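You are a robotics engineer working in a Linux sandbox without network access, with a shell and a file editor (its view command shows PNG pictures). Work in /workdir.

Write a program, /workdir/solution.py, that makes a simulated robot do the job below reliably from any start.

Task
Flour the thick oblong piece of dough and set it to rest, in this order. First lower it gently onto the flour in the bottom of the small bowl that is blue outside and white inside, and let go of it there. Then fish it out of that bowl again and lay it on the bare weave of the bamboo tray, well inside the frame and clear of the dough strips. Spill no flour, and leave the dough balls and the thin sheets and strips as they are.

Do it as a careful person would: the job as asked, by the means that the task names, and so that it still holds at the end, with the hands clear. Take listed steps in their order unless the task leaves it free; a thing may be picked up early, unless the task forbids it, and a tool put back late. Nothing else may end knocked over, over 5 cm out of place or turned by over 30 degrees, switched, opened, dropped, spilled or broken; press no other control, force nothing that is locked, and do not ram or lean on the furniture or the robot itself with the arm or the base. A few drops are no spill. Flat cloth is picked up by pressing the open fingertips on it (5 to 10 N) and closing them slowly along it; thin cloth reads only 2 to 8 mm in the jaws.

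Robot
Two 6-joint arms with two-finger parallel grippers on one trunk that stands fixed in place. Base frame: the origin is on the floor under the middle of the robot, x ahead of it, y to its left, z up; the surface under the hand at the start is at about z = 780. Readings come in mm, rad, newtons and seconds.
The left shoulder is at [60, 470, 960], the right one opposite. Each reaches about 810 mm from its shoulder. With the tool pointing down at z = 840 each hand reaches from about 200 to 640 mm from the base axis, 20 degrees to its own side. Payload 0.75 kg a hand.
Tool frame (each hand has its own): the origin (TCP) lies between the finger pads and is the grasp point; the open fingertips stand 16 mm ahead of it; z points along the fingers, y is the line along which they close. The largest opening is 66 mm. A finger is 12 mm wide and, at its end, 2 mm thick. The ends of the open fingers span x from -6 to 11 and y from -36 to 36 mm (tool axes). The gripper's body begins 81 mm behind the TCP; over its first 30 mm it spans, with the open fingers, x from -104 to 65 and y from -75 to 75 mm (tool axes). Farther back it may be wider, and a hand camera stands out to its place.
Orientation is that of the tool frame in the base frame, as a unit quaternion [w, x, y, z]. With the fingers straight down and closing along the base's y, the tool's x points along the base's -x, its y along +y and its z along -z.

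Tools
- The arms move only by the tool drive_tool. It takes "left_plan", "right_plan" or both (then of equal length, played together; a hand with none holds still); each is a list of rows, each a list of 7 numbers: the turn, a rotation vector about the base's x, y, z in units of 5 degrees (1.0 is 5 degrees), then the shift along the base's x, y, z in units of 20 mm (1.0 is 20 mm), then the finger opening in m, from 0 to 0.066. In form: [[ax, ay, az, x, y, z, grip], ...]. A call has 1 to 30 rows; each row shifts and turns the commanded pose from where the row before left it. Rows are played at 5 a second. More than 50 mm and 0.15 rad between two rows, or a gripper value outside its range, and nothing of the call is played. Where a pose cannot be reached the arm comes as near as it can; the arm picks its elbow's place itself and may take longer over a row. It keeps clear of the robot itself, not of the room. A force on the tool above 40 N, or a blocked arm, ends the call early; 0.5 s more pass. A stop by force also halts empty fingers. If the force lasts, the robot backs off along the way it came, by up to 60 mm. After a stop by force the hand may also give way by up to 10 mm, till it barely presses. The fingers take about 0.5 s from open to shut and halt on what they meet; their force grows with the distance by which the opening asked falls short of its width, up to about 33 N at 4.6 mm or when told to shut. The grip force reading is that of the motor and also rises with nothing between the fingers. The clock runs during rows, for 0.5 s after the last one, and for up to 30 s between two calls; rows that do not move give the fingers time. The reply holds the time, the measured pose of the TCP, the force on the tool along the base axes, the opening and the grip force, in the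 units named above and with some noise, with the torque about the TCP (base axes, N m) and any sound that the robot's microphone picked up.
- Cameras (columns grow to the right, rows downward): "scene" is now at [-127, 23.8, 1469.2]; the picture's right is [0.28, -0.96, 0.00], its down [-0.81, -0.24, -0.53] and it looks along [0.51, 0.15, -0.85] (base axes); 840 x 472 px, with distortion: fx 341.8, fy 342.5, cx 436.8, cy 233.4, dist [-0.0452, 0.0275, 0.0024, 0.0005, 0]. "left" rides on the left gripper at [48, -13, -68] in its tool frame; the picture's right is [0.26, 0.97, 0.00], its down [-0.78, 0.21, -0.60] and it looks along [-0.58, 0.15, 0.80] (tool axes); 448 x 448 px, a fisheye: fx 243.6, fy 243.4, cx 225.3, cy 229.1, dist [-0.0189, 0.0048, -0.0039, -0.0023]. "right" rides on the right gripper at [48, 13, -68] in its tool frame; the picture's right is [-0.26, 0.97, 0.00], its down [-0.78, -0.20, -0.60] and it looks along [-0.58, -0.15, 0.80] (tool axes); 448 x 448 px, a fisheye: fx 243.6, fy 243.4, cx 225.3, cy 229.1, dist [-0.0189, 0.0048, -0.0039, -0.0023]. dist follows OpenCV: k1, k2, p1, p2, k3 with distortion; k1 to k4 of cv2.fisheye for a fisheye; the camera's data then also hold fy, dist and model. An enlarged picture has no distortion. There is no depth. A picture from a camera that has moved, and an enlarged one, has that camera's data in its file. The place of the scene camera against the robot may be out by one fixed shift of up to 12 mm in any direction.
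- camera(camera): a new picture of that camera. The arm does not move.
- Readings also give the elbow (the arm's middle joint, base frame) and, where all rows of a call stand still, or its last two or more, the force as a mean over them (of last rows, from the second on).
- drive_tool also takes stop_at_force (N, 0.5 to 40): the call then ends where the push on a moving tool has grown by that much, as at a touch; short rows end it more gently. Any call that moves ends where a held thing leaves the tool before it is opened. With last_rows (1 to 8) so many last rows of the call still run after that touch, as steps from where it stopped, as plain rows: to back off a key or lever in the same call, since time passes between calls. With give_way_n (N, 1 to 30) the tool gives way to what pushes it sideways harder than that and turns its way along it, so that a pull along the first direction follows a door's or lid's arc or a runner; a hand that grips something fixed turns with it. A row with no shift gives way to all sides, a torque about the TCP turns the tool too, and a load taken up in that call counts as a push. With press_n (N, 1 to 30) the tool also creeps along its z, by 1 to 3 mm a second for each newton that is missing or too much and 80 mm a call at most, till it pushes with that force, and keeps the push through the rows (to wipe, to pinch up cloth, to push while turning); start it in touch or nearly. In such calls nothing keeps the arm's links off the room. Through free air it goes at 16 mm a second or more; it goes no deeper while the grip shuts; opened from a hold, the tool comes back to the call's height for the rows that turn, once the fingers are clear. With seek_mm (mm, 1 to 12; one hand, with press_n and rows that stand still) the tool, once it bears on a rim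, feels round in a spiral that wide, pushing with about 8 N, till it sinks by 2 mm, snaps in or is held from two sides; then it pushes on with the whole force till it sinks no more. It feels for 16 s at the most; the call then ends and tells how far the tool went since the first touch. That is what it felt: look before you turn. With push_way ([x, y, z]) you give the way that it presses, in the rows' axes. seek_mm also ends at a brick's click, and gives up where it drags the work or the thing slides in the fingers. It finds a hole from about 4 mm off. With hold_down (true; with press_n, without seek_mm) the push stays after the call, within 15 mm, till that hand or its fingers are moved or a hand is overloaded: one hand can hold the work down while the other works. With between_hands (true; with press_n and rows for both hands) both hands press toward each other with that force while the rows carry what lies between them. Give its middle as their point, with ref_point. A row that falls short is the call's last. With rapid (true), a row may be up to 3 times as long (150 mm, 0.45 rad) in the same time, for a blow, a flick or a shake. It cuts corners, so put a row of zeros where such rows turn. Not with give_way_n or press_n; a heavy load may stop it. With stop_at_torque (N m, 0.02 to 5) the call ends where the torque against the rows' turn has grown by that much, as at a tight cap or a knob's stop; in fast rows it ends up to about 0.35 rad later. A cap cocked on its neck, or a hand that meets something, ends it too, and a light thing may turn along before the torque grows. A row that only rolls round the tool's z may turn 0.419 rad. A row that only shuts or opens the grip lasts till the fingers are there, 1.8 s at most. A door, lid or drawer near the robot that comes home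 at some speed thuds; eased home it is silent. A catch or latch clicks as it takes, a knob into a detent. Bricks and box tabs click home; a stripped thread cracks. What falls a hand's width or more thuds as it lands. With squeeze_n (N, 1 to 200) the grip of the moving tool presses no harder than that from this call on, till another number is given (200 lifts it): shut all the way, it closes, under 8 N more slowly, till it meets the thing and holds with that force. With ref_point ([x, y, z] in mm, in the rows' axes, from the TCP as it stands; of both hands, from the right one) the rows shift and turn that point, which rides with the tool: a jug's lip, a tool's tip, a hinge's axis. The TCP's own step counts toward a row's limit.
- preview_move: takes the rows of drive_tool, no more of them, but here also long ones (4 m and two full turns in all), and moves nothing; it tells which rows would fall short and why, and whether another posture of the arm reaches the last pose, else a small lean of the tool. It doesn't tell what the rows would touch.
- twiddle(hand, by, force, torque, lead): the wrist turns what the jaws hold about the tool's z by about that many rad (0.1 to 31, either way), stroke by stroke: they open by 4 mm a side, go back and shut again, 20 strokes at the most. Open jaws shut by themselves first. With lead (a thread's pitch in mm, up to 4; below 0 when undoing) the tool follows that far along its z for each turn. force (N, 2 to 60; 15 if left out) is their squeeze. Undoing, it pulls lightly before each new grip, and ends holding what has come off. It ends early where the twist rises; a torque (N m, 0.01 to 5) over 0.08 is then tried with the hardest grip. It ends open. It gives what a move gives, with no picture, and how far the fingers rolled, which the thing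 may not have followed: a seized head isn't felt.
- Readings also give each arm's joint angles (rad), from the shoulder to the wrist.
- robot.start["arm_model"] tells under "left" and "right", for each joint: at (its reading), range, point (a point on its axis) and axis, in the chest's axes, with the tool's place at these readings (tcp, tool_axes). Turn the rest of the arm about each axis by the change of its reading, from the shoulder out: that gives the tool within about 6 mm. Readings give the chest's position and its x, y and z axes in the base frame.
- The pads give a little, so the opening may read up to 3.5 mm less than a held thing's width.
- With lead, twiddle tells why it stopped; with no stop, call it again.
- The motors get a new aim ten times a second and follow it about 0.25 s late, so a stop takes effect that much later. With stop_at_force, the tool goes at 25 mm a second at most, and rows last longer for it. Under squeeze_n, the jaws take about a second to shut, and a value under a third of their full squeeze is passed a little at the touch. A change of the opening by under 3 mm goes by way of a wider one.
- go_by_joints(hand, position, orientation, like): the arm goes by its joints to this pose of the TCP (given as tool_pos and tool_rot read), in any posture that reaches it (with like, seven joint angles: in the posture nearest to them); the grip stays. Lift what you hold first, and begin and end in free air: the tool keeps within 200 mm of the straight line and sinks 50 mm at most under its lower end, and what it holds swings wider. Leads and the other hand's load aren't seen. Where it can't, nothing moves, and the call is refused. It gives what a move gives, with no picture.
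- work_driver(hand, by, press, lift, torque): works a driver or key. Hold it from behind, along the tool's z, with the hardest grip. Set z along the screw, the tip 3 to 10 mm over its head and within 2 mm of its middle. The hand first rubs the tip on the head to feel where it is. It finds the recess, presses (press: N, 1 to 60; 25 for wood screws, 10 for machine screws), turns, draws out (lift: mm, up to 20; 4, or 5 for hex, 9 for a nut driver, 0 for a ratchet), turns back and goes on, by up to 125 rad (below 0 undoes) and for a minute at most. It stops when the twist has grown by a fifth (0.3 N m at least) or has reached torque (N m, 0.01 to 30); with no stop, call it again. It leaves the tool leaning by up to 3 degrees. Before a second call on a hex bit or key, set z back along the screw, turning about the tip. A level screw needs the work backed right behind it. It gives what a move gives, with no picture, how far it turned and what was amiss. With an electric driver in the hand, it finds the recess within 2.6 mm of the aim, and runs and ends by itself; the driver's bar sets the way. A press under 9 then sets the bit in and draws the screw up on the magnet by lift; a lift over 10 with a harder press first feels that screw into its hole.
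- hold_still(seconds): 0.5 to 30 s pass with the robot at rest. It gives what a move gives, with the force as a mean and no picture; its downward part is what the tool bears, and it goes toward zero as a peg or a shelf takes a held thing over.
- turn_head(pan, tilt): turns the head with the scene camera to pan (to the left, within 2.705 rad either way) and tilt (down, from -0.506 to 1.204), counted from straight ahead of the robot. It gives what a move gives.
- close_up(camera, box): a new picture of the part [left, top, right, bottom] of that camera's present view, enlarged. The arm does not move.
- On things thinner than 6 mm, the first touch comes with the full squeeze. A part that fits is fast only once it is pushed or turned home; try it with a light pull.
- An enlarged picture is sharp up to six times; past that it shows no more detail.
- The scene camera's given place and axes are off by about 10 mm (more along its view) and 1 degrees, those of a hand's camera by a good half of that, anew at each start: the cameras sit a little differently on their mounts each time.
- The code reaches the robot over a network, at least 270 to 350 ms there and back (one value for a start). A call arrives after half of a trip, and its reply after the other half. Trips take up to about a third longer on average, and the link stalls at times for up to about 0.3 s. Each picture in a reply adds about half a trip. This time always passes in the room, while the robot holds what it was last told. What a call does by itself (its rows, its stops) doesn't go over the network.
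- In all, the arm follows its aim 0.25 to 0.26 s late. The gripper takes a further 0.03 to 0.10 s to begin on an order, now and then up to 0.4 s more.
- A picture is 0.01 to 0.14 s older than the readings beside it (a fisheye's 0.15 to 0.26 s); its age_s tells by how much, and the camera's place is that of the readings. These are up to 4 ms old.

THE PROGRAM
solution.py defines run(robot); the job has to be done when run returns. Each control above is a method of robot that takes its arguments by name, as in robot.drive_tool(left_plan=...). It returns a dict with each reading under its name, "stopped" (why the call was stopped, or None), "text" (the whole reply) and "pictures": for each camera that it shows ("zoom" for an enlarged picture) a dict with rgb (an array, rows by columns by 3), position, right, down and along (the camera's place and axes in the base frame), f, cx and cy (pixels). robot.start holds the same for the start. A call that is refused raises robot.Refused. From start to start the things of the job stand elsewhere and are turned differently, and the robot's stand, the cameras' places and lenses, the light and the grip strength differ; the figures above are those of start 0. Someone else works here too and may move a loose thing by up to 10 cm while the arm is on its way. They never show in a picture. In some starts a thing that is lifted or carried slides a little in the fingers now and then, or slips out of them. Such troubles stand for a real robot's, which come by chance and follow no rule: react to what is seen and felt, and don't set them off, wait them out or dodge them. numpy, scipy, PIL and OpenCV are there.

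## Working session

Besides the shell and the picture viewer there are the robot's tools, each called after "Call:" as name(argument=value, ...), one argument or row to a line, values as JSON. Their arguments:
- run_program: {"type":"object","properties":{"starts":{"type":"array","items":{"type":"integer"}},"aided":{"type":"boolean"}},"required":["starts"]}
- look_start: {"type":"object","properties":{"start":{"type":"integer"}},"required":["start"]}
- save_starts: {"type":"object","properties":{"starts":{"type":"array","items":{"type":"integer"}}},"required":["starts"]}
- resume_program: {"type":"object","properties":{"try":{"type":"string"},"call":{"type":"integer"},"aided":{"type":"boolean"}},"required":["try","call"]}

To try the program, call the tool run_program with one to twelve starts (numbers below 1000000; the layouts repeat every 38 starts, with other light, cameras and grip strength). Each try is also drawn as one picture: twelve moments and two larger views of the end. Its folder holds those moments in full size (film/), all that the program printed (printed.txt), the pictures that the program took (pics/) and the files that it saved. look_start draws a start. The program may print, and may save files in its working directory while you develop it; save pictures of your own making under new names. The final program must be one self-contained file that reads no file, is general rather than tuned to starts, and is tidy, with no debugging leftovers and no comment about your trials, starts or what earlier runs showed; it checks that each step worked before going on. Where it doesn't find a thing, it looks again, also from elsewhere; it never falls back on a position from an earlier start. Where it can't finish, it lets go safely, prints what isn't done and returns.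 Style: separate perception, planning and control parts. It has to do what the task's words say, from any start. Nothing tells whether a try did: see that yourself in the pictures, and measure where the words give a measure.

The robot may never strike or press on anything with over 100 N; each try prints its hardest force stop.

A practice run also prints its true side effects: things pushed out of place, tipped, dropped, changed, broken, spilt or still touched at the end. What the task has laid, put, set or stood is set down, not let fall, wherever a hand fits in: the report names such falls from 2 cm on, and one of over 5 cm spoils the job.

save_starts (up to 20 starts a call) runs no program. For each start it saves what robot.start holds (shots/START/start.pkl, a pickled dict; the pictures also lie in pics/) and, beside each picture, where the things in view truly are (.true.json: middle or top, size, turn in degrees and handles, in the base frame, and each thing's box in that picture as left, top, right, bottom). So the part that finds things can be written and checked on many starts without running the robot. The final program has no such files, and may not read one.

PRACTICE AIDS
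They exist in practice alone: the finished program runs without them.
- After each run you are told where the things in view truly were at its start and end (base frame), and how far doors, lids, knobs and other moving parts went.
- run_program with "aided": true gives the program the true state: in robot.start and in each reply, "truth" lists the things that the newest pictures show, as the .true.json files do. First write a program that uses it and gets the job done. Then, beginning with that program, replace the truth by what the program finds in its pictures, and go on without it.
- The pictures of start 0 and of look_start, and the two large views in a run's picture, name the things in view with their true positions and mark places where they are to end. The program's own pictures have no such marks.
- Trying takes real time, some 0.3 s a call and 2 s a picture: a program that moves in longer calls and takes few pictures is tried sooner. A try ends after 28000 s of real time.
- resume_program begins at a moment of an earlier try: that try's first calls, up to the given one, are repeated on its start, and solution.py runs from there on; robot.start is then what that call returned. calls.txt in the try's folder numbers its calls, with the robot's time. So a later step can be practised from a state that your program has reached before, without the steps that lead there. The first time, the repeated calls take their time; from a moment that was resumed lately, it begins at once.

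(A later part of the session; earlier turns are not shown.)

Call:
run_program(
  starts=[218,223,228,234,236,242,247,252,253,254,261,265],
)

```text
start 218: the program ran to its end; ended at 208 s after 107 calls; force stops 0; side effects: none; picture: runs/075_start218/film.png
truly, at the start (base frame, mm): flattened dough piece middle [477.0, -215.0, 784.0]; cereal bowl middle [356.0, -31.0, 814.0], turned -36.0 degrees; bamboo tray middle [738.0, 454.0, 796.0], turned 83.0 degrees; floury dough bowl middle [658.0, 58.0, 827.0], turned -90.0 degrees; purple spatula middle [572.0, -296.0, 784.0], turned -151.0 degrees; dough lump middle [666.0, 74.0, 827.0]
truly, at the end (base frame, mm): flattened dough piece middle [627.0, 417.0, 800.0]; cereal bowl middle [356.0, -31.0, 814.0], turned -36.0 degrees; bamboo tray middle [738.0, 454.0, 796.0], turned 83.0 degrees; pasta machine crank middle [553.0, -495.0, 871.0], turned to -0.0 degrees (shut 0.0, open 360.0); left wide noodle roller middle [613.0, -600.0, 887.0], turned to 0.0 degrees (shut 0.0, open 360.0); right wide noodle roller middle [612.0, -617.0, 887.0], turned to 0.0 degrees (shut 0.0, open 360.0); plain roller middle [616.0, -548.0, 880.0], turned to -0.0 degrees (shut 0.0, open 360.0); left fine noodle roller middle [611.0, -635.0, 887.0], turned to 0.0 degrees (shut 0.0, open 360.0); right fine noodle roller middle [610.0, -652.0, 887.0], turned to 0.0 degrees (shut 0.0, open 360.0); rested dough strip middle [615.0, 573.0, 791.0], its own corners [[687.0, 550.0, 790.0], [690.0, 576.0, 790.0], [543.0, 596.0, 790.0], [540.0, 570.0, 790.0]], 100% lying open; rested dough strip middle [609.0, 497.0, 791.0], its own corners [[685.0, 472.0, 790.0], [689.0, 498.0, 791.0], [533.0, 522.0,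 791.0], [529.0, 496.0, 791.0]], 100% lying open; rested dough strip middle [625.0, 534.0, 791.0], its own corners [[711.0, 508.0, 790.0], [714.0, 538.0, 791.0], [539.0, 558.0, 791.0], [536.0, 528.0, 791.0]], 100% lying open; rested dough strip middle [631.0, 610.0, 791.0], its own corners [[710.0, 581.0, 791.0], [715.0, 610.0, 791.0], [551.0, 637.0, 790.0], [547.0, 609.0, 791.0]], 100% lying open
truly, parts that move: pasta machine crank turns from 0 (shut) to 360 (open) degrees: -0 at the start, -0 to -0 on the way, -0 at the end; left wide noodle roller turns from 0 (shut) to 360 (open) degrees: 0 at the start, 0 to 0 on the way, 0 at the end; plain roller turns from 0 (shut) to 360 (open) degrees: -0 at the start, -0 to -0 on the way, -0 at the end; right wide noodle roller turns from 0 (shut) to 360 (open) degrees: 0 at the start, 0 to 0 on the way, 0 at the end; right fine noodle roller turns from 0 (shut) to 360 (open) degrees: 0 at the start, 0 to 0 on the way, 0 at the end; thickness dial turns from 0 (shut) to 270 (open) degrees: 45 at the start, 45 to 45 on the way, 45 at the end; left fine noodle roller turns from 0 (shut) to 360 (open) degrees: 0 at the start, 0 to 0 on the way, 0 at the end

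start 223: the program ran to its end; ended at 244 s after 131 calls; force stops 0; side effects: none; picture: runs/075_start223/film.png
truly, at the start (base frame, mm): flattened dough piece middle [427.0, -215.0, 784.0]; cereal bowl middle [364.0, 120.0, 814.0], turned -69.0 degrees; bamboo tray middle [730.0, 422.0, 796.0], turned -90.0 degrees; floury dough bowl middle [608.0, 58.0, 827.0], turned -90.0 degrees; dough lump middle [616.0, 74.0, 827.0]; purple spatula middle [522.0, -296.0, 784.0], turned -151.0 degrees
truly, at the end (base frame, mm): flattened dough piece middle [673.0, 470.0, 798.0]; cereal bowl middle [364.0, 120.0, 814.0], turned -68.0 degrees; bamboo tray middle [730.0, 422.0, 796.0], turned -90.0 degrees; pasta machine crank middle [503.0, -495.0, 871.0], turned to -0.0 degrees (shut 0.0, open 360.0); left wide noodle roller middle [563.0, -600.0, 887.0], turned to 0.0 degrees (shut 0.0, open 360.0); right wide noodle roller middle [562.0, -617.0, 887.0], turned to 0.0 degrees (shut 0.0, open 360.0); plain roller middle [566.0, -548.0, 880.0], turned to -0.0 degrees (shut 0.0, open 360.0); left fine noodle roller middle [561.0, -635.0, 887.0], turned to 0.0 degrees (shut 0.0, open 360.0); right fine noodle roller middle [560.0, -652.0, 887.0], turned to 0.0 degrees (shut 0.0, open 360.0); thickness dial middle [668.0, -536.0, 880.0], turned to 45.0 degrees (shut 0.0, open 270.0)
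truly, parts that move: pasta machine crank turns from 0 (shut) to 360 (open) degrees: -0 at the start, -0 to -0 on the way, -0 at the end; right wide noodle roller turns from 0 (shut) to 360 (open) degrees: 0 at the start, 0 to 0 on the way, 0 at the end; right fine noodle roller turns from 0 (shut) to 360 (open) degrees: 0 at the start, 0 to 0 on the way, 0 at the end; thickness dial turns from 0 (shut) to 270 (open) degrees: 45 at the start, 45 to 45 on the way, 45 at the end; left wide noodle roller turns from 0 (shut) to 360 (open) degrees: 0 at the start, 0 to 0 on the way, 0 at the end; plain roller turns from 0 (shut) to 360 (open) degrees: -0 at the start, -0 to -0 on the way, -0 at the end; left fine noodle roller turns from 0 (shut) to 360 (open) degrees: 0 at the start, 0 to 0 on the way, 0 at the end

start 228: the program ran to its end; ended at 249 s after 131 calls; force stops 0; side effects: none; picture: runs/075_start228/film.png
truly, at the start (base frame, mm): flattened dough piece middle [427.0, -165.0, 784.0]; cereal bowl middle [283.0, 183.0, 814.0], turned -112.0 degrees; bamboo tray middle [730.0, 472.0, 796.0], turned -90.0 degrees; floury dough bowl middle [608.0, 108.0, 827.0], turned -90.0 degrees; dough lump middle [616.0, 124.0, 827.0]; purple spatula middle [522.0, -246.0, 784.0], turned -151.0 degrees
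truly, at the end (base frame, mm): flattened dough piece middle [670.0, 517.0, 797.0]; cereal bowl middle [283.0, 183.0, 814.0], turned -112.0 degrees; bamboo tray middle [730.0, 472.0, 796.0], turned -90.0 degrees; pasta machine crank middle [503.0, -445.0, 871.0], turned to -0.0 degrees (shut 0.0, open 360.0); left fine noodle roller middle [561.0, -585.0, 887.0], turned to 0.0 degrees (shut 0.0, open 360.0); right wide noodle roller middle [562.0, -567.0, 887.0], turned to 0.0 degrees (shut 0.0, open 360.0); right fine noodle roller middle [560.0, -602.0, 887.0], turned to 0.0 degrees (shut 0.0, open 360.0); left wide noodle roller middle [563.0, -550.0, 887.0], turned to 0.0 degrees (shut 0.0, open 360.0); plain roller middle [566.0, -498.0, 880.0], turned to -0.0 degrees (shut 0.0, open 360.0); thickness dial middle [668.0, -486.0, 880.0], turned to 45.0 degrees (shut 0.0, open 270.0)
truly, parts that move: pasta machine crank turns from 0 (shut) to 360 (open) degrees: -0 at the start, -0 to -0 on the way, -0 at the end; right wide noodle roller turns from 0 (shut) to 360 (open) degrees: 0 at the start, 0 to 0 on the way, 0 at the end; left fine noodle roller turns from 0 (shut) to 360 (open) degrees: 0 at the start, 0 to 0 on the way, 0 at the end; left wide noodle roller turns from 0 (shut) to 360 (open) degrees: 0 at the start, 0 to 0 on the way, 0 at the end; right fine noodle roller turns from 0 (shut) to 360 (open) degrees: 0 at the start, 0 to 0 on the way, 0 at the end; plain roller turns from 0 (shut) to 360 (open) degrees: -0 at the start, -0 to -0 on the way, -0 at the end; thickness dial turns from 0 (shut) to 270 (open) degrees: 45 at the start, 45 to 45 on the way, 45 at the end

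start 234: the program ran to its end; ended at 235 s after 131 calls; force stops 0; side effects: something was spilt; picture: runs/075_start234/film.png
truly, at the start (base frame, mm): flattened dough piece middle [427.0, -215.0, 784.0]; cereal bowl middle [328.0, 155.0, 814.0], turned 115.0 degrees; bamboo tray middle [730.0, 422.0, 796.0], turned -90.0 degrees; floury dough bowl middle [608.0, 58.0, 827.0], turned -90.0 degrees; dough lump middle [616.0, 74.0, 827.0]; purple spatula middle [522.0, -296.0, 784.0], turned -151.0 degrees
truly, at the end (base frame, mm): flattened dough piece middle [664.0, 473.0, 797.0]; cereal bowl middle [328.0, 155.0, 814.0], turned 115.0 degrees; bamboo tray middle [730.0, 422.0, 796.0], turned -90.0 degrees; pasta machine crank middle [503.0, -495.0, 871.0], turned to -0.0 degrees (shut 0.0, open 360.0); left wide noodle roller middle [563.0, -600.0, 887.0], turned to 0.0 degrees (shut 0.0, open 360.0); right wide noodle roller middle [562.0, -617.0, 887.0], turned to 0.0 degrees (shut 0.0, open 360.0); plain roller middle [566.0, -548.0, 880.0], turned to -0.0 degrees (shut 0.0, open 360.0); left fine noodle roller middle [561.0, -635.0, 887.0], turned to 0.0 degrees (shut 0.0, open 360.0); right fine noodle roller middle [560.0, -652.0, 887.0], turned to 0.0 degrees (shut 0.0, open 360.0); thickness dial middle [668.0, -536.0, 880.0], turned to 45.0 degrees (shut 0.0, open 270.0)
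truly, parts that move: pasta machine crank turns from 0 (shut) to 360 (open) degrees: -0 at the start, -0 to -0 on the way, -0 at the end; right wide noodle roller turns from 0 (shut) to 360 (open) degrees: 0 at the start, 0 to 0 on the way, 0 at the end; plain roller turns from 0 (shut) to 360 (open) degrees: -0 at the start, -0 to -0 on the way, -0 at the end; right fine noodle roller turns from 0 (shut) to 360 (open) degrees: 0 at the start, 0 to 0 on the way, 0 at the end; thickness dial turns from 0 (shut) to 270 (open) degrees: 45 at the start, 45 to 45 on the way, 45 at the end; left wide noodle roller turns from 0 (shut) to 360 (open) degrees: 0 at the start, 0 to 0 on the way, 0 at the end; left fine noodle roller turns from 0 (shut) to 360 (open) degrees: 0 at the start, 0 to 0 on the way, 0 at the end

start 236: the program ran to its end; ended at 262 s after 138 calls; force stops 0; side effects: none; picture: runs/075_start236/film.png
truly, at the start (base frame, mm): flattened dough piece middle [477.0, -215.0, 784.0]; cereal bowl middle [326.0, 125.0, 814.0], turned -133.0 degrees; bamboo tray middle [780.0, 423.0, 796.0], turned -90.0 degrees
truly, at the end (base frame, mm): flattened dough piece middle [700.0, 478.0, 798.0]; cereal bowl middle [326.0, 125.0, 814.0], turned -133.0 degrees; bamboo tray middle [780.0, 423.0, 796.0], turned -90.0 degrees; pasta machine crank middle [553.0, -495.0, 871.0], turned to -0.0 degrees (shut 0.0, open 360.0); left wide noodle roller middle [613.0, -599.0, 887.0], turned to 0.0 degrees (shut 0.0, open 360.0); right wide noodle roller middle [612.0, -616.0, 887.0], turned to 0.0 degrees (shut 0.0, open 360.0); left fine noodle roller middle [611.0, -635.0, 887.0], turned to 0.0 degrees (shut 0.0, open 360.0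); plain roller middle [616.0, -548.0, 880.0], turned to -0.0 degrees (shut 0.0, open 360.0); right fine noodle roller middle [610.0, -652.0, 887.0], turned to 0.0 degrees (shut 0.0, open 360.0)
truly, parts that move: pasta machine crank turns from 0 (shut) to 360 (open) degrees: -0 at the start, -0 to -0 on the way, -0 at the end; right wide noodle roller turns from 0 (shut) to 360 (open) degrees: 0 at the start, 0 to 0 on the way, 0 at the end; plain roller turns from 0 (shut) to 360 (open) degrees: -0 at the start, -0 to -0 on the way, -0 at the end; right fine noodle roller turns from 0 (shut) to 360 (open) degrees: 0 at the start, 0 to 0 on the way, 0 at the end; left wide noodle roller turns from 0 (shut) to 360 (open) degrees: 0 at the start, 0 to 0 on the way, 0 at the end; thickness dial turns from 0 (shut) to 270 (open) degrees: 45 at the start, 45 to 45 on the way, 45 at the end; left fine noodle roller turns from 0 (shut) to 360 (open) degrees: 0 at the start, 0 to 0 on the way, 0 at the end

start 242: the program ran to its end; ended at 251 s after 132 calls; force stops 0; side effects: none; picture: runs/075_start242/film.png
truly, at the start (base frame, mm): flattened dough piece middle [427.0, -265.0, 784.0]; cereal bowl middle [361.0, -108.0, 814.0], turned 54.0 degrees; bamboo tray middle [730.0, 373.0, 796.0], turned -90.0 degrees; dough lump middle [616.0, 24.0, 827.0]; floury dough bowl middle [608.0, 8.0, 827.0], turned -90.0 degrees; purple spatula middle [522.0, -346.0, 784.0], turned -151.0 degrees
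truly, at the end (base frame, mm): flattened dough piece middle [666.0, 421.0, 799.0]; cereal bowl middle [361.0, -108.0, 814.0], turned 54.0 degrees; bamboo tray middle [730.0, 373.0, 796.0], turned -90.0 degrees; pasta machine crank middle [503.0, -545.0, 871.0], turned to -0.0 degrees (shut 0.0, open 360.0); plain roller middle [566.0, -598.0, 880.0], turned to -0.0 degrees (shut 0.0, open 360.0); left wide noodle roller middle [563.0, -649.0, 887.0], turned to 0.0 degrees (shut 0.0, open 360.0); right wide noodle roller middle [562.0, -666.0, 887.0], turned to 0.0 degrees (shut 0.0, open 360.0); left fine noodle roller middle [561.0, -685.0, 887.0], turned to 0.0 degrees (shut 0.0, open 360.0); right fine noodle roller middle [560.0, -702.0, 887.0], turned to 0.0 degrees (shut 0.0, open 360.0); thickness dial middle [668.0, -586.0, 880.0], turned to 45.0 degrees (shut 0.0, open 270.0); purple spatula middle [522.0, -346.0, 784.0], turned -151.0 degrees
truly, parts that move: pasta machine crank turns from 0 (shut) to 360 (open) degrees: -0 at the start, -0 to -0 on the way, -0 at the end; plain roller turns from 0 (shut) to 360 (open) degrees: -0 at the start, -0 to -0 on the way, -0 at the end; right wide noodle roller turns from 0 (shut) to 360 (open) degrees: 0 at the start, 0 to 0 on the way, 0 at the end; right fine noodle roller turns from 0 (shut) to 360 (open) degrees: 0 at the start, 0 to 0 on the way, 0 at the end; thickness dial turns from 0 (shut) to 270 (open) degrees: 45 at the start, 45 to 45 on the way, 45 at the end; left wide noodle roller turns from 0 (shut) to 360 (open) degrees: 0 at the start, 0 to 0 on the way, 0 at the end; left fine noodle roller turns from 0 (shut) to 360 (open) degrees: 0 at the start, 0 to 0 on the way, 0 at the end

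start 247: the program ran to its end; ended at 261 s after 143 calls; force stops 0; side effects: none; picture: runs/075_start247/film.png
truly, at the start (base frame, mm): flattened dough piece middle [477.0, -265.0, 784.0]; cereal bowl middle [436.0, -109.0, 814.0], turned -1.0 degrees; bamboo tray middle [780.0, 372.0, 796.0], turned -90.0 degrees; purple spatula middle [572.0, -346.0, 784.0], turned -151.0 degrees
truly, at the end (base frame, mm): flattened dough piece middle [683.0, 421.0, 797.0]; cereal bowl middle [436.0, -109.0, 814.0], turned -1.0 degrees; bamboo tray middle [780.0, 372.0, 796.0], turned -90.0 degrees; pasta machine crank middle [553.0, -545.0, 871.0], turned to -0.0 degrees (shut 0.0, open 360.0); plain roller middle [616.0, -598.0, 880.0], turned to -0.0 degrees (shut 0.0, open 360.0); left wide noodle roller middle [613.0, -650.0, 887.0], turned to 0.0 degrees (shut 0.0, open 360.0); right wide noodle roller middle [612.0, -667.0, 887.0], turned to 0.0 degrees (shut 0.0, open 360.0); left fine noodle roller middle [611.0, -685.0, 887.0], turned to 0.0 degrees (shut 0.0, open 360.0); right fine noodle roller middle [610.0, -702.0, 887.0], turned to 0.0 degrees (shut 0.0, open 360.0)
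truly, parts that move: pasta machine crank turns from 0 (shut) to 360 (open) degrees: -0 at the start, -0 to -0 on the way, -0 at the end; plain roller turns from 0 (shut) to 360 (open) degrees: -0 at the start, -0 to -0 on the way, -0 at the end; right wide noodle roller turns from 0 (shut) to 360 (open) degrees: 0 at the start, 0 to 0 on the way, 0 at the end; right fine noodle roller turns from 0 (shut) to 360 (open) degrees: 0 at the start, 0 to 0 on the way, 0 at the end; left wide noodle roller turns from 0 (shut) to 360 (open) degrees: 0 at the start, 0 to 0 on the way, 0 at the end; thickness dial turns from 0 (shut) to 270 (open) degrees: 45 at the start, 45 to 45 on the way, 45 at the end; left fine noodle roller turns from 0 (shut) to 360 (open) degrees: 0 at the start, 0 to 0 on the way, 0 at the end

start 252: the program ran to its end; ended at 252 s after 136 calls; force stops 0; side effects: none; picture: runs/075_start252/film.png
truly, at the start (base frame, mm): flattened dough piece middle [427.0, -215.0, 784.0]; cereal bowl middle [376.0, 146.0, 814.0], turned -96.0 degrees; bamboo tray middle [730.0, 423.0, 796.0], turned -90.0 degrees; floury dough bowl middle [608.0, 58.0, 827.0], turned -90.0 degrees; dough lump middle [616.0, 74.0, 827.0]; purple spatula middle [522.0, -296.0, 784.0], turned -151.0 degrees
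truly, at the end (base frame, mm): flattened dough piece middle [663.0, 463.0, 796.0]; cereal bowl middle [376.0, 146.0, 814.0], turned -96.0 degrees; bamboo tray middle [730.0, 423.0, 796.0], turned -90.0 degrees; pasta machine crank middle [503.0, -495.0, 871.0], turned to -0.0 degrees (shut 0.0, open 360.0); left wide noodle roller middle [563.0, -599.0, 887.0], turned to 0.0 degrees (shut 0.0, open 360.0); right wide noodle roller middle [562.0, -616.0, 887.0], turned to 0.0 degrees (shut 0.0, open 360.0); plain roller middle [566.0, -548.0, 880.0], turned to -0.0 degrees (shut 0.0, open 360.0); left fine noodle roller middle [561.0, -635.0, 887.0], turned to 0.0 degrees (shut 0.0, open 360.0); right fine noodle roller middle [560.0, -652.0, 887.0], turned to 0.0 degrees (shut 0.0, open 360.0); thickness dial middle [668.0, -536.0, 880.0], turned to 45.0 degrees (shut 0.0, open 270.0)
truly, parts that move: pasta machine crank turns from 0 (shut) to 360 (open) degrees: -0 at the start, -0 to -0 on the way, -0 at the end; right wide noodle roller turns from 0 (shut) to 360 (open) degrees: 0 at the start, 0 to 0 on the way, 0 at the end; plain roller turns from 0 (shut) to 360 (open) degrees: -0 at the start, -0 to -0 on the way, -0 at the end; right fine noodle roller turns from 0 (shut) to 360 (open) degrees: 0 at the start, 0 to 0 on the way, 0 at the end; thickness dial turns from 0 (shut) to 270 (open) degrees: 45 at the start, 45 to 45 on the way, 45 at the end; left wide noodle roller turns from 0 (shut) to 360 (open) degrees: 0 at the start, 0 to 0 on the way, 0 at the end; left fine noodle roller turns from 0 (shut) to 360 (open) degrees: 0 at the start, 0 to 0 on the way, 0 at the end

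start 253: the program ran to its end; ended at 255 s after 136 calls; force stops 0; side effects: none; picture: runs/075_start253/film.png
truly, at the start (base frame, mm): flattened dough piece middle [427.0, -215.0, 784.0]; cereal bowl middle [347.0, 143.0, 814.0], turned -83.0 degrees; bamboo tray middle [683.0, 469.0, 796.0], turned -89.0 degrees; floury dough bowl middle [608.0, 58.0, 827.0], turned -90.0 degrees; dough lump middle [616.0, 74.0, 827.0]; purple spatula middle [522.0, -296.0, 784.0], turned -151.0 degrees
truly, at the end (base frame, mm): flattened dough piece middle [617.0, 508.0, 798.0]; cereal bowl middle [347.0, 143.0, 814.0], turned -83.0 degrees; bamboo tray middle [683.0, 469.0, 796.0], turned -89.0 degrees; pasta machine crank middle [503.0, -495.0, 871.0], turned to -0.0 degrees (shut 0.0, open 360.0); left wide noodle roller middle [563.0, -600.0, 887.0], turned to 0.0 degrees (shut 0.0, open 360.0); right wide noodle roller middle [562.0, -617.0, 887.0], turned to 0.0 degrees (shut 0.0, open 360.0); left fine noodle roller middle [561.0, -635.0, 887.0], turned to 0.0 degrees (shut 0.0, open 360.0); plain roller middle [566.0, -548.0, 880.0], turned to -0.0 degrees (shut 0.0, open 360.0); right fine noodle roller middle [560.0, -652.0, 887.0], turned to 0.0 degrees (shut 0.0, open 360.0); thickness dial middle [668.0, -536.0, 880.0], turned to 45.0 degrees (shut 0.0, open 270.0)
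truly, parts that move: pasta machine crank turns from 0 (shut) to 360 (open) degrees: -0 at the start, -0 to -0 on the way, -0 at the end; plain roller turns from 0 (shut) to 360 (open) degrees: -0 at the start, -0 to -0 on the way, -0 at the end; left wide noodle roller turns from 0 (shut) to 360 (open) degrees: 0 at the start, 0 to 0 on the way, 0 at the end; right wide noodle roller turns from 0 (shut) to 360 (open) degrees: 0 at the start, 0 to 0 on the way, 0 at the end; right fine noodle roller turns from 0 (shut) to 360 (open) degrees: 0 at the start, 0 to 0 on the way, 0 at the end; thickness dial turns from 0 (shut) to 270 (open) degrees: 45 at the start, 45 to 45 on the way, 45 at the end; left fine noodle roller turns from 0 (shut) to 360 (open) degrees: 0 at the start, 0 to 0 on the way, 0 at the end

start 254: the program ran to its end; ended at 412 s after 182 calls; force stops 1, the hardest at 40 N; side effects: none; picture: runs/075_start254/film.png
truly, at the start (base frame, mm): flattened dough piece middle [427.0, -215.0, 784.0]; cereal bowl middle [366.0, 116.0, 814.0], turned -90.0 degrees; bamboo tray middle [748.0, 445.0, 796.0], turned -92.0 degrees; floury dough bowl middle [608.0, 58.0, 827.0], turned -90.0 degrees; dough lump middle [616.0, 74.0, 827.0]
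truly, at the end (base frame, mm): flattened dough piece middle [427.0, -215.0, 784.0]; cereal bowl middle [366.0, 116.0, 814.0], turned -90.0 degrees; bamboo tray middle [748.0, 445.0, 796.0], turned -92.0 degrees; pasta machine crank middle [503.0, -495.0, 871.0], turned to -0.0 degrees (shut 0.0, open 360.0); left wide noodle roller middle [563.0, -600.0, 887.0], turned to 0.0 degrees (shut 0.0, open 360.0); right wide noodle roller middle [562.0, -617.0, 887.0], turned to 0.0 degrees (shut 0.0, open 360.0); plain roller middle [566.0, -548.0, 880.0], turned to -0.0 degrees (shut 0.0, open 360.0); left fine noodle roller middle [561.0, -635.0, 887.0], turned to 0.0 degrees (shut 0.0, open 360.0); right fine noodle roller middle [560.0, -652.0, 887.0], turned to 0.0 degrees (shut 0.0, open 360.0); thickness dial middle [668.0, -536.0, 880.0], turned to 45.0 degrees (shut 0.0, open 270.0)
truly, parts that move: pasta machine crank turns from 0 (shut) to 360 (open) degrees: -0 at the start, -0 to -0 on the way, -0 at the end; right wide noodle roller turns from 0 (shut) to 360 (open) degrees: 0 at the start, 0 to 0 on the way, 0 at the end; plain roller turns from 0 (shut) to 360 (open) degrees: -0 at the start, -0 to -0 on the way, -0 at the end; right fine noodle roller turns from 0 (shut) to 360 (open) degrees: 0 at the start, 0 to 0 on the way, 0 at the end; thickness dial turns from 0 (shut) to 270 (open) degrees: 45 at the start, 45 to 45 on the way, 45 at the end; left wide noodle roller turns from 0 (shut) to 360 (open) degrees: 0 at the start, 0 to 0 on the way, 0 at the end; left fine noodle roller turns from 0 (shut) to 360 (open) degrees: 0 at the start, 0 to 0 on the way, 0 at the end

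start 261: the program ran to its end; ended at 244 s after 131 calls; force stops 0; side effects: none; picture: runs/075_start261/film.png
truly, at the start (base frame, mm): flattened dough piece middle [427.0, -215.0, 784.0]; cereal bowl middle [364.0, 120.0, 814.0], turned -69.0 degrees; bamboo tray middle [730.0, 423.0, 796.0], turned -90.0 degrees; floury dough bowl middle [608.0, 58.0, 827.0], turned -90.0 degrees; purple spatula middle [522.0, -296.0, 784.0], turned -151.0 degrees; dough lump middle [616.0, 74.0, 827.0]
truly, at the end (base frame, mm): flattened dough piece middle [665.0, 471.0, 797.0]; cereal bowl middle [364.0, 120.0, 814.0], turned -68.0 degrees; bamboo tray middle [730.0, 422.0, 796.0], turned -90.0 degrees; pasta machine crank middle [503.0, -495.0, 871.0], turned to -0.0 degrees (shut 0.0, open 360.0); left wide noodle roller middle [563.0, -599.0, 887.0], turned to 0.0 degrees (shut 0.0, open 360.0); right wide noodle roller middle [562.0, -616.0, 887.0], turned to 0.0 degrees (shut 0.0, open 360.0); plain roller middle [566.0, -548.0, 880.0], turned to -0.0 degrees (shut 0.0, open 360.0); left fine noodle roller middle [561.0, -635.0, 887.0], turned to 0.0 degrees (shut 0.0, open 360.0); right fine noodle roller middle [560.0, -652.0, 887.0], turned to 0.0 degrees (shut 0.0, open 360.0); thickness dial middle [668.0, -536.0, 880.0], turned to 45.0 degrees (shut 0.0, open 270.0)
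truly, parts that move: pasta machine crank turns from 0 (shut) to 360 (open) degrees: -0 at the start, -0 to -0 on the way, -0 at the end; right wide noodle roller turns from 0 (shut) to 360 (open) degrees: 0 at the start, 0 to 0 on the way, 0 at the end; plain roller turns from 0 (shut) to 360 (open) degrees: -0 at the start, -0 to -0 on the way, -0 at the end; left wide noodle roller turns from 0 (shut) to 360 (open) degrees: 0 at the start, 0 to 0 on the way, 0 at the end; right fine noodle roller turns from 0 (shut) to 360 (open) degrees: 0 at the start, 0 to 0 on the way, 0 at the end; thickness dial turns from 0 (shut) to 270 (open) degrees: 45 at the start, 45 to 45 on the way, 45 at the end; left fine noodle roller turns from 0 (shut) to 360 (open) degrees: 0 at the start, 0 to 0 on the way, 0 at the end

start 265: the program ran to its end; ended at 241 s after 134 calls; force stops 0; side effects: none; picture: runs/075_start265/film.png
truly, at the start (base frame, mm): flattened dough piece middle [477.0, -215.0, 784.0]; cereal bowl middle [394.0, 103.0, 814.0], turned -168.0 degrees; bamboo tray middle [780.0, 422.0, 796.0], turned -90.0 degrees
truly, at the end (base frame, mm): flattened dough piece middle [678.0, 482.0, 798.0]; cereal bowl middle [394.0, 103.0, 814.0], turned -168.0 degrees; bamboo tray middle [780.0, 422.0, 796.0], turned -90.0 degrees; pasta machine crank middle [553.0, -495.0, 871.0], turned to -0.0 degrees (shut 0.0, open 360.0); left wide noodle roller middle [613.0, -600.0, 887.0], turned to 0.0 degrees (shut 0.0, open 360.0); right wide noodle roller middle [612.0, -617.0, 887.0], turned to 0.0 degrees (shut 0.0, open 360.0); left fine noodle roller middle [611.0, -635.0, 887.0], turned to 0.0 degrees (shut 0.0, open 360.0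); plain roller middle [616.0, -548.0, 880.0], turned to -0.0 degrees (shut 0.0, open 360.0); right fine noodle roller middle [610.0, -652.0, 887.0], turned to 0.0 degrees (shut 0.0, open 360.0)
truly, parts that move: pasta machine crank turns from 0 (shut) to 360 (open) degrees: -0 at the start, -0 to -0 on the way, -0 at the end; right wide noodle roller turns from 0 (shut) to 360 (open) degrees: 0 at the start, 0 to 0 on the way, 0 at the end; plain roller turns from 0 (shut) to 360 (open) degrees: -0 at the start, -0 to -0 on the way, -0 at the end; right fine noodle roller turns from 0 (shut) to 360 (open) degrees: 0 at the start, 0 to 0 on the way, 0 at the end; left wide noodle roller turns from 0 (shut) to 360 (open) degrees: 0 at the start, 0 to 0 on the way, 0 at the end; thickness dial turns from 0 (shut) to 270 (open) degrees: 45 at the start, 45 to 45 on the way, 45 at the end; left fine noodle roller turns from 0 (shut) to 360 (open) degrees: 0 at the start, 0 to 0 on the way, 0 at the end
```

```bash
cd /workdir; ls; wc -l src/*; cat runs/075_start254/printed.txt | cut -c1-220 | head -80
```

```text
dev
pics
runs
shots
solution.py
src
start0
  141 src/a_head.py
  196 src/b_cam.py
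  100 src/c_bowl.py
  140 src/d_dough.py
   27 src/e_scene.py
  120 src/f_plan.py
  281 src/g_arm.py
  200 src/h_skills.py
  134 src/i_job.py
 1339 total
[1] t2 l [ 297.6  560.6 1038.8] err [-2.3  0.4 -1.2] rot [-0.8  0.8 -0.3] hd 180 lean 1 F [2. 0. 8.] gap 65.9 0.2
[2] t6 r [ 298.6 -562.1 1045.4] err [-1.3 -2.3  5.4] rot [1.4 0.8 0.2] hd -180 lean 2 F [-10.   4.  -7.] gap 65.9 0.2
[4] pic ['scene']
[5] pic ['zoom']
    site_at Site(place=array([ 430.5, -216.6]), z=780.0, in_bowl=False)
    plan_grasp [ 431.  -216.6] yaw 90 w 66.0 mid [ 430.5 -216.6] area 4834
    site_at Site(place=array([370.5, 108. ]), z=803.0, in_bowl=True)
[6] t14 r [319.6  74.4 917.6] err [ -0.9  -3.7 -15.4] rot [11.1 -6.3 -0.1] hd -118 lean 13 F [-1. -2.  4.] gap 43.8 0.1
[7] pic ['right']
[8] t18 r [375.3  73.9 887.3] err [ 1.  -0.6 -5.7] rot [13.6 -7.8 -0. ] hd -118 lean 16 F [-18. -28.  -4.] gap 21.7 0.0
[9] pic ['right']
[10] t22 r [343.3  79.4 876.9] err [-3.2 -1.5  0.9] rot [11.1 -6.  -0.1] hd -118 lean 13 F [-0. -4.  2.] gap 66.0 0.1
[11] pic ['right']
[12] t26 r [368.5 113.2 871.4] err [ 3.2  2.8 -0.6] rot [ 20.2 -10.7   0.2] hd -118 lean 23 F [ 6. 12.  6.] gap 36.3 0.1
[13] pic ['right']
Looking again, since the right hand does not see the bowl.
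[14] t28 r [365.8 108.7 895.2] err [ -2.7  -4.5 -12.8] rot [0.1 0.3 0.1] hd -118 lean 23 F [ 1.  4. -8.] gap 36.3 0.0
[15] t33 r [ 300.6 -557.  1063.8] err [ 0.7  2.8 23.8] rot [-0.3 -1.8  0.2] hd -180 lean 2 F [-10.   3. -10.] gap 36.3 0.1
[16] pic ['zoom']
    site_at Site(place=array([ 430.5, -216.5]), z=780.0, in_bowl=False)
    plan_grasp [ 431.  -216.5] yaw 90 w 66.0 mid [ 430.5 -216.5] area 4838
    site_at Site(place=array([370.5, 108. ]), z=803.0, in_bowl=True)
[17] t39 r [318.8  73.5 918.1] err [ -1.6  -4.7 -14.9] rot [10.7 -5.9 -0.1] hd -118 lean 12 F [ -7. -15.  -0.] gap 44.2 0.0
[18] pic ['right']
[19] t42 r [374.3  74.6 890. ] err [ 0.4  0.2 -3. ] rot [13.8 -8.  -0.1] hd -118 lean 16 F [-17. -28.  -4.] gap 22.2 0.0
[20] pic ['right']
[21] t47 r [344.1  79.3 875.8] err [-2.7 -1.3 -0.2] rot [11.2 -5.8  0.1] hd -117 lean 13 F [-1. -3.  3.] gap 66.0 0.0
[22] pic ['right']
[23] t50 r [368.4 113.1 870.3] err [ 3.   2.1 -1.7] rot [ 20.3 -10.6   0.2] hd -118 lean 23 F [ 6. 12.  5.] gap 35.7 0.0
[24] pic ['right']
Looking again, since the right hand does not see the bowl.
[25] t53 r [369.1 113.7 907.3] err [ 0.7  0.6 -0.7] rot [ 1.5 -0.7  0.1] hd -117 lean 25 F [12. 22. -2.] gap 35.7 0.1
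[26] t58 r [ 300.3 -557.5 1059.2] err [ 0.4  2.3 19.2] rot [-0.2 -0.8  0.1] hd -180 lean 1 F [-9.  4. -9.] gap 35.7 0.1
[27] pic ['zoom']
    site_at Site(place=array([ 430.5, -216.5]), z=780.0, in_bowl=False)
    plan_grasp [ 431.  -216.5] yaw 90 w 66.0 mid [ 430.5 -216.5] area 4838
    site_at Site(place=array([370.5, 108. ]), z=803.0, in_bowl=True)
[28] t64 r [317.1  72.  917.5] err [ -3.3  -6.2 -15.5] rot [10.3 -5.9 -0.1] hd -118 lean 12 F [-12. -26.  -3.] gap 43.8 0.0
[29] pic ['right']
[30] t67 r [377.   76.  894.5] err [2.7 0.9 1.5] rot [15.  -8.6  0.1] hd -118 lean 17 F [-2. -1.  5.] gap 21.9 0.1
[31] pic ['right']
[32] t72 r [341.8  74.8 867.7] err [-4.8 -4.6 -8.3] rot [ 9.9 -5.3  0. ] hd -118 lean 11 F [-4. -9.  2.] gap 65.8 0.0
[33] pic ['right']
[34] t76 r [369.1 113.9 869.5] err [ 3.3  1.5 -2.5] rot [ 20.4 -10.6   0.2] hd -118 lean 23 F [ 6. 11.  5.] gap 35.9 0.0
[35] pic ['right']
Looking again, since the right hand does not see the bowl.
[36] t78 r [367.8 109.7 901.1] err [-1.3 -4.2 -6.9] rot [ 0.6 -0.5  0. ] hd -117 lean 24 F [16. 32.  0.] gap 35.9 0.1
[37] t83 r [ 300.8 -557.5 1060.1] err [ 0.9  2.3 20.1] rot [-0.3 -1.4  0.6] hd -179 lean 1 F [-10.   5.  -9.] gap 35.9 0.1
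[38] pic ['zoom']
    site_at Site(place=array([ 430.5, -216.5]), z=780.0, in_bowl=False)
    plan_grasp [ 431.  -216.5] yaw 90 w 66.0 mid [ 430.5 -216.5] area 4838
    site_at Site(place=array([370.5, 108. ]), z=803.0, in_bowl=True)
[39] t89 r [317.   72.7 918.8] err [ -3.5  -5.4 -14.2] rot [10.8 -6.  -0.4] hd -119 lean 12 F [-3. -6.  3.] gap 44.0 0.0
[40] pic ['right']
[41] t92 r [374.9  70.4 881. ] err [  0.6  -4.1 -12. ] rot [13.1 -7.5  0.1] hd -118 lean 15 F [-16. -28.  -3.] gap 21.9 0.1
[42] pic ['right']
[43] t96 r [342.9  81.6 877.1] err [-4.  -0.8  1.1] rot [11.2 -5.8  0. ] hd -117 lean 13 F [-10. -19.  -0.] gap 65.8 0.1
[44] pic ['right']
[45] t100 r [367.8 112.7 871.5] err [ 2.2  2.3 -0.5] rot [ 20.1 -10.8   0.1] hd -118 lean 23 F [-2. -6.  3.] gap 36.5 0.0
[46] pic ['right']
Looking again, since the right hand does not see the bowl.
[47] t103 r [368.  111.8 902.9] err [ 0.1 -0.9 -5.1] rot [ 1.1 -0.5 -0.1] hd -118 lean 24 F [ 4.  9. -6.] gap 36.5 0.1
[48] t108 r [ 302.8 -557.6 1063.6] err [ 2.9  2.2 23.6] rot [-0.3 -1.5  0.5] hd -180 lean 2 F [-10.   4.  -9.] gap 36.5 0.0
[49] pic ['zoom']
    site_at Site(place=array([ 430.5, -216.5]), z=780.0, in_bowl=False)
    plan_grasp [ 431.  -216.5] yaw 90 w 66.0 mid [ 430.5 -216.5] area 4838
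    site_at Site(place=array([370.5, 108. ]), z=803.0, in_bowl=True)
[50] t114 r [315.6  74.2 915.7] err [ -4.8  -3.9 -17.3] rot [10.5 -5.7 -0.6] hd -119 lean 12 F [ -9. -20.  -2.] gap 44.3 0.1
[51] pic ['right']
[52] t117 r [376.8  76.3 893. ] err [1.9 1.1 0. ] rot [14.9 -8.6  0. ] hd -118 lean 17 F [2. 4. 5.] gap 22.1 0.0
[53] pic ['right']
[54] t122 r [341.2  74.  869.6] err [-5.5 -5.4 -6.4] rot [ 9.6 -5.   0. ] hd -118 lean 11 F [ -7. -16.   0.] gap 65.7 0.0
[55] pic ['right']
[56] t126 r [367.3 112.4 868.2] err [ 2.   0.4 -3.8] rot [ 20.5 -10.7   0.3] hd -117 lean 23 F [-15. -26.  -4.] gap 35.7 0.1
[57] pic ['right']
Looking again, since the right hand does not see the bowl.
[58] t128 r [370.  114.  907.6] err [ 2.7  1.7 -0.4] rot [ 1.1 -0.5 -0.3] hd -118 lean 24 F [ 0. -2. -8.] gap 35.7 0.0
[59] t133 r [ 302.5 -557.5 1060.3] err [ 2.6  2.3 20.3] rot [-0.3 -1.9  0.5] hd -180 lean 2 F [-11.   4.  -9.] gap 35.7 0.1
[60] pic ['zoom']
    site_at Site(place=array([ 430.5, -216.5]), z=780.0, in_bowl=False)
```

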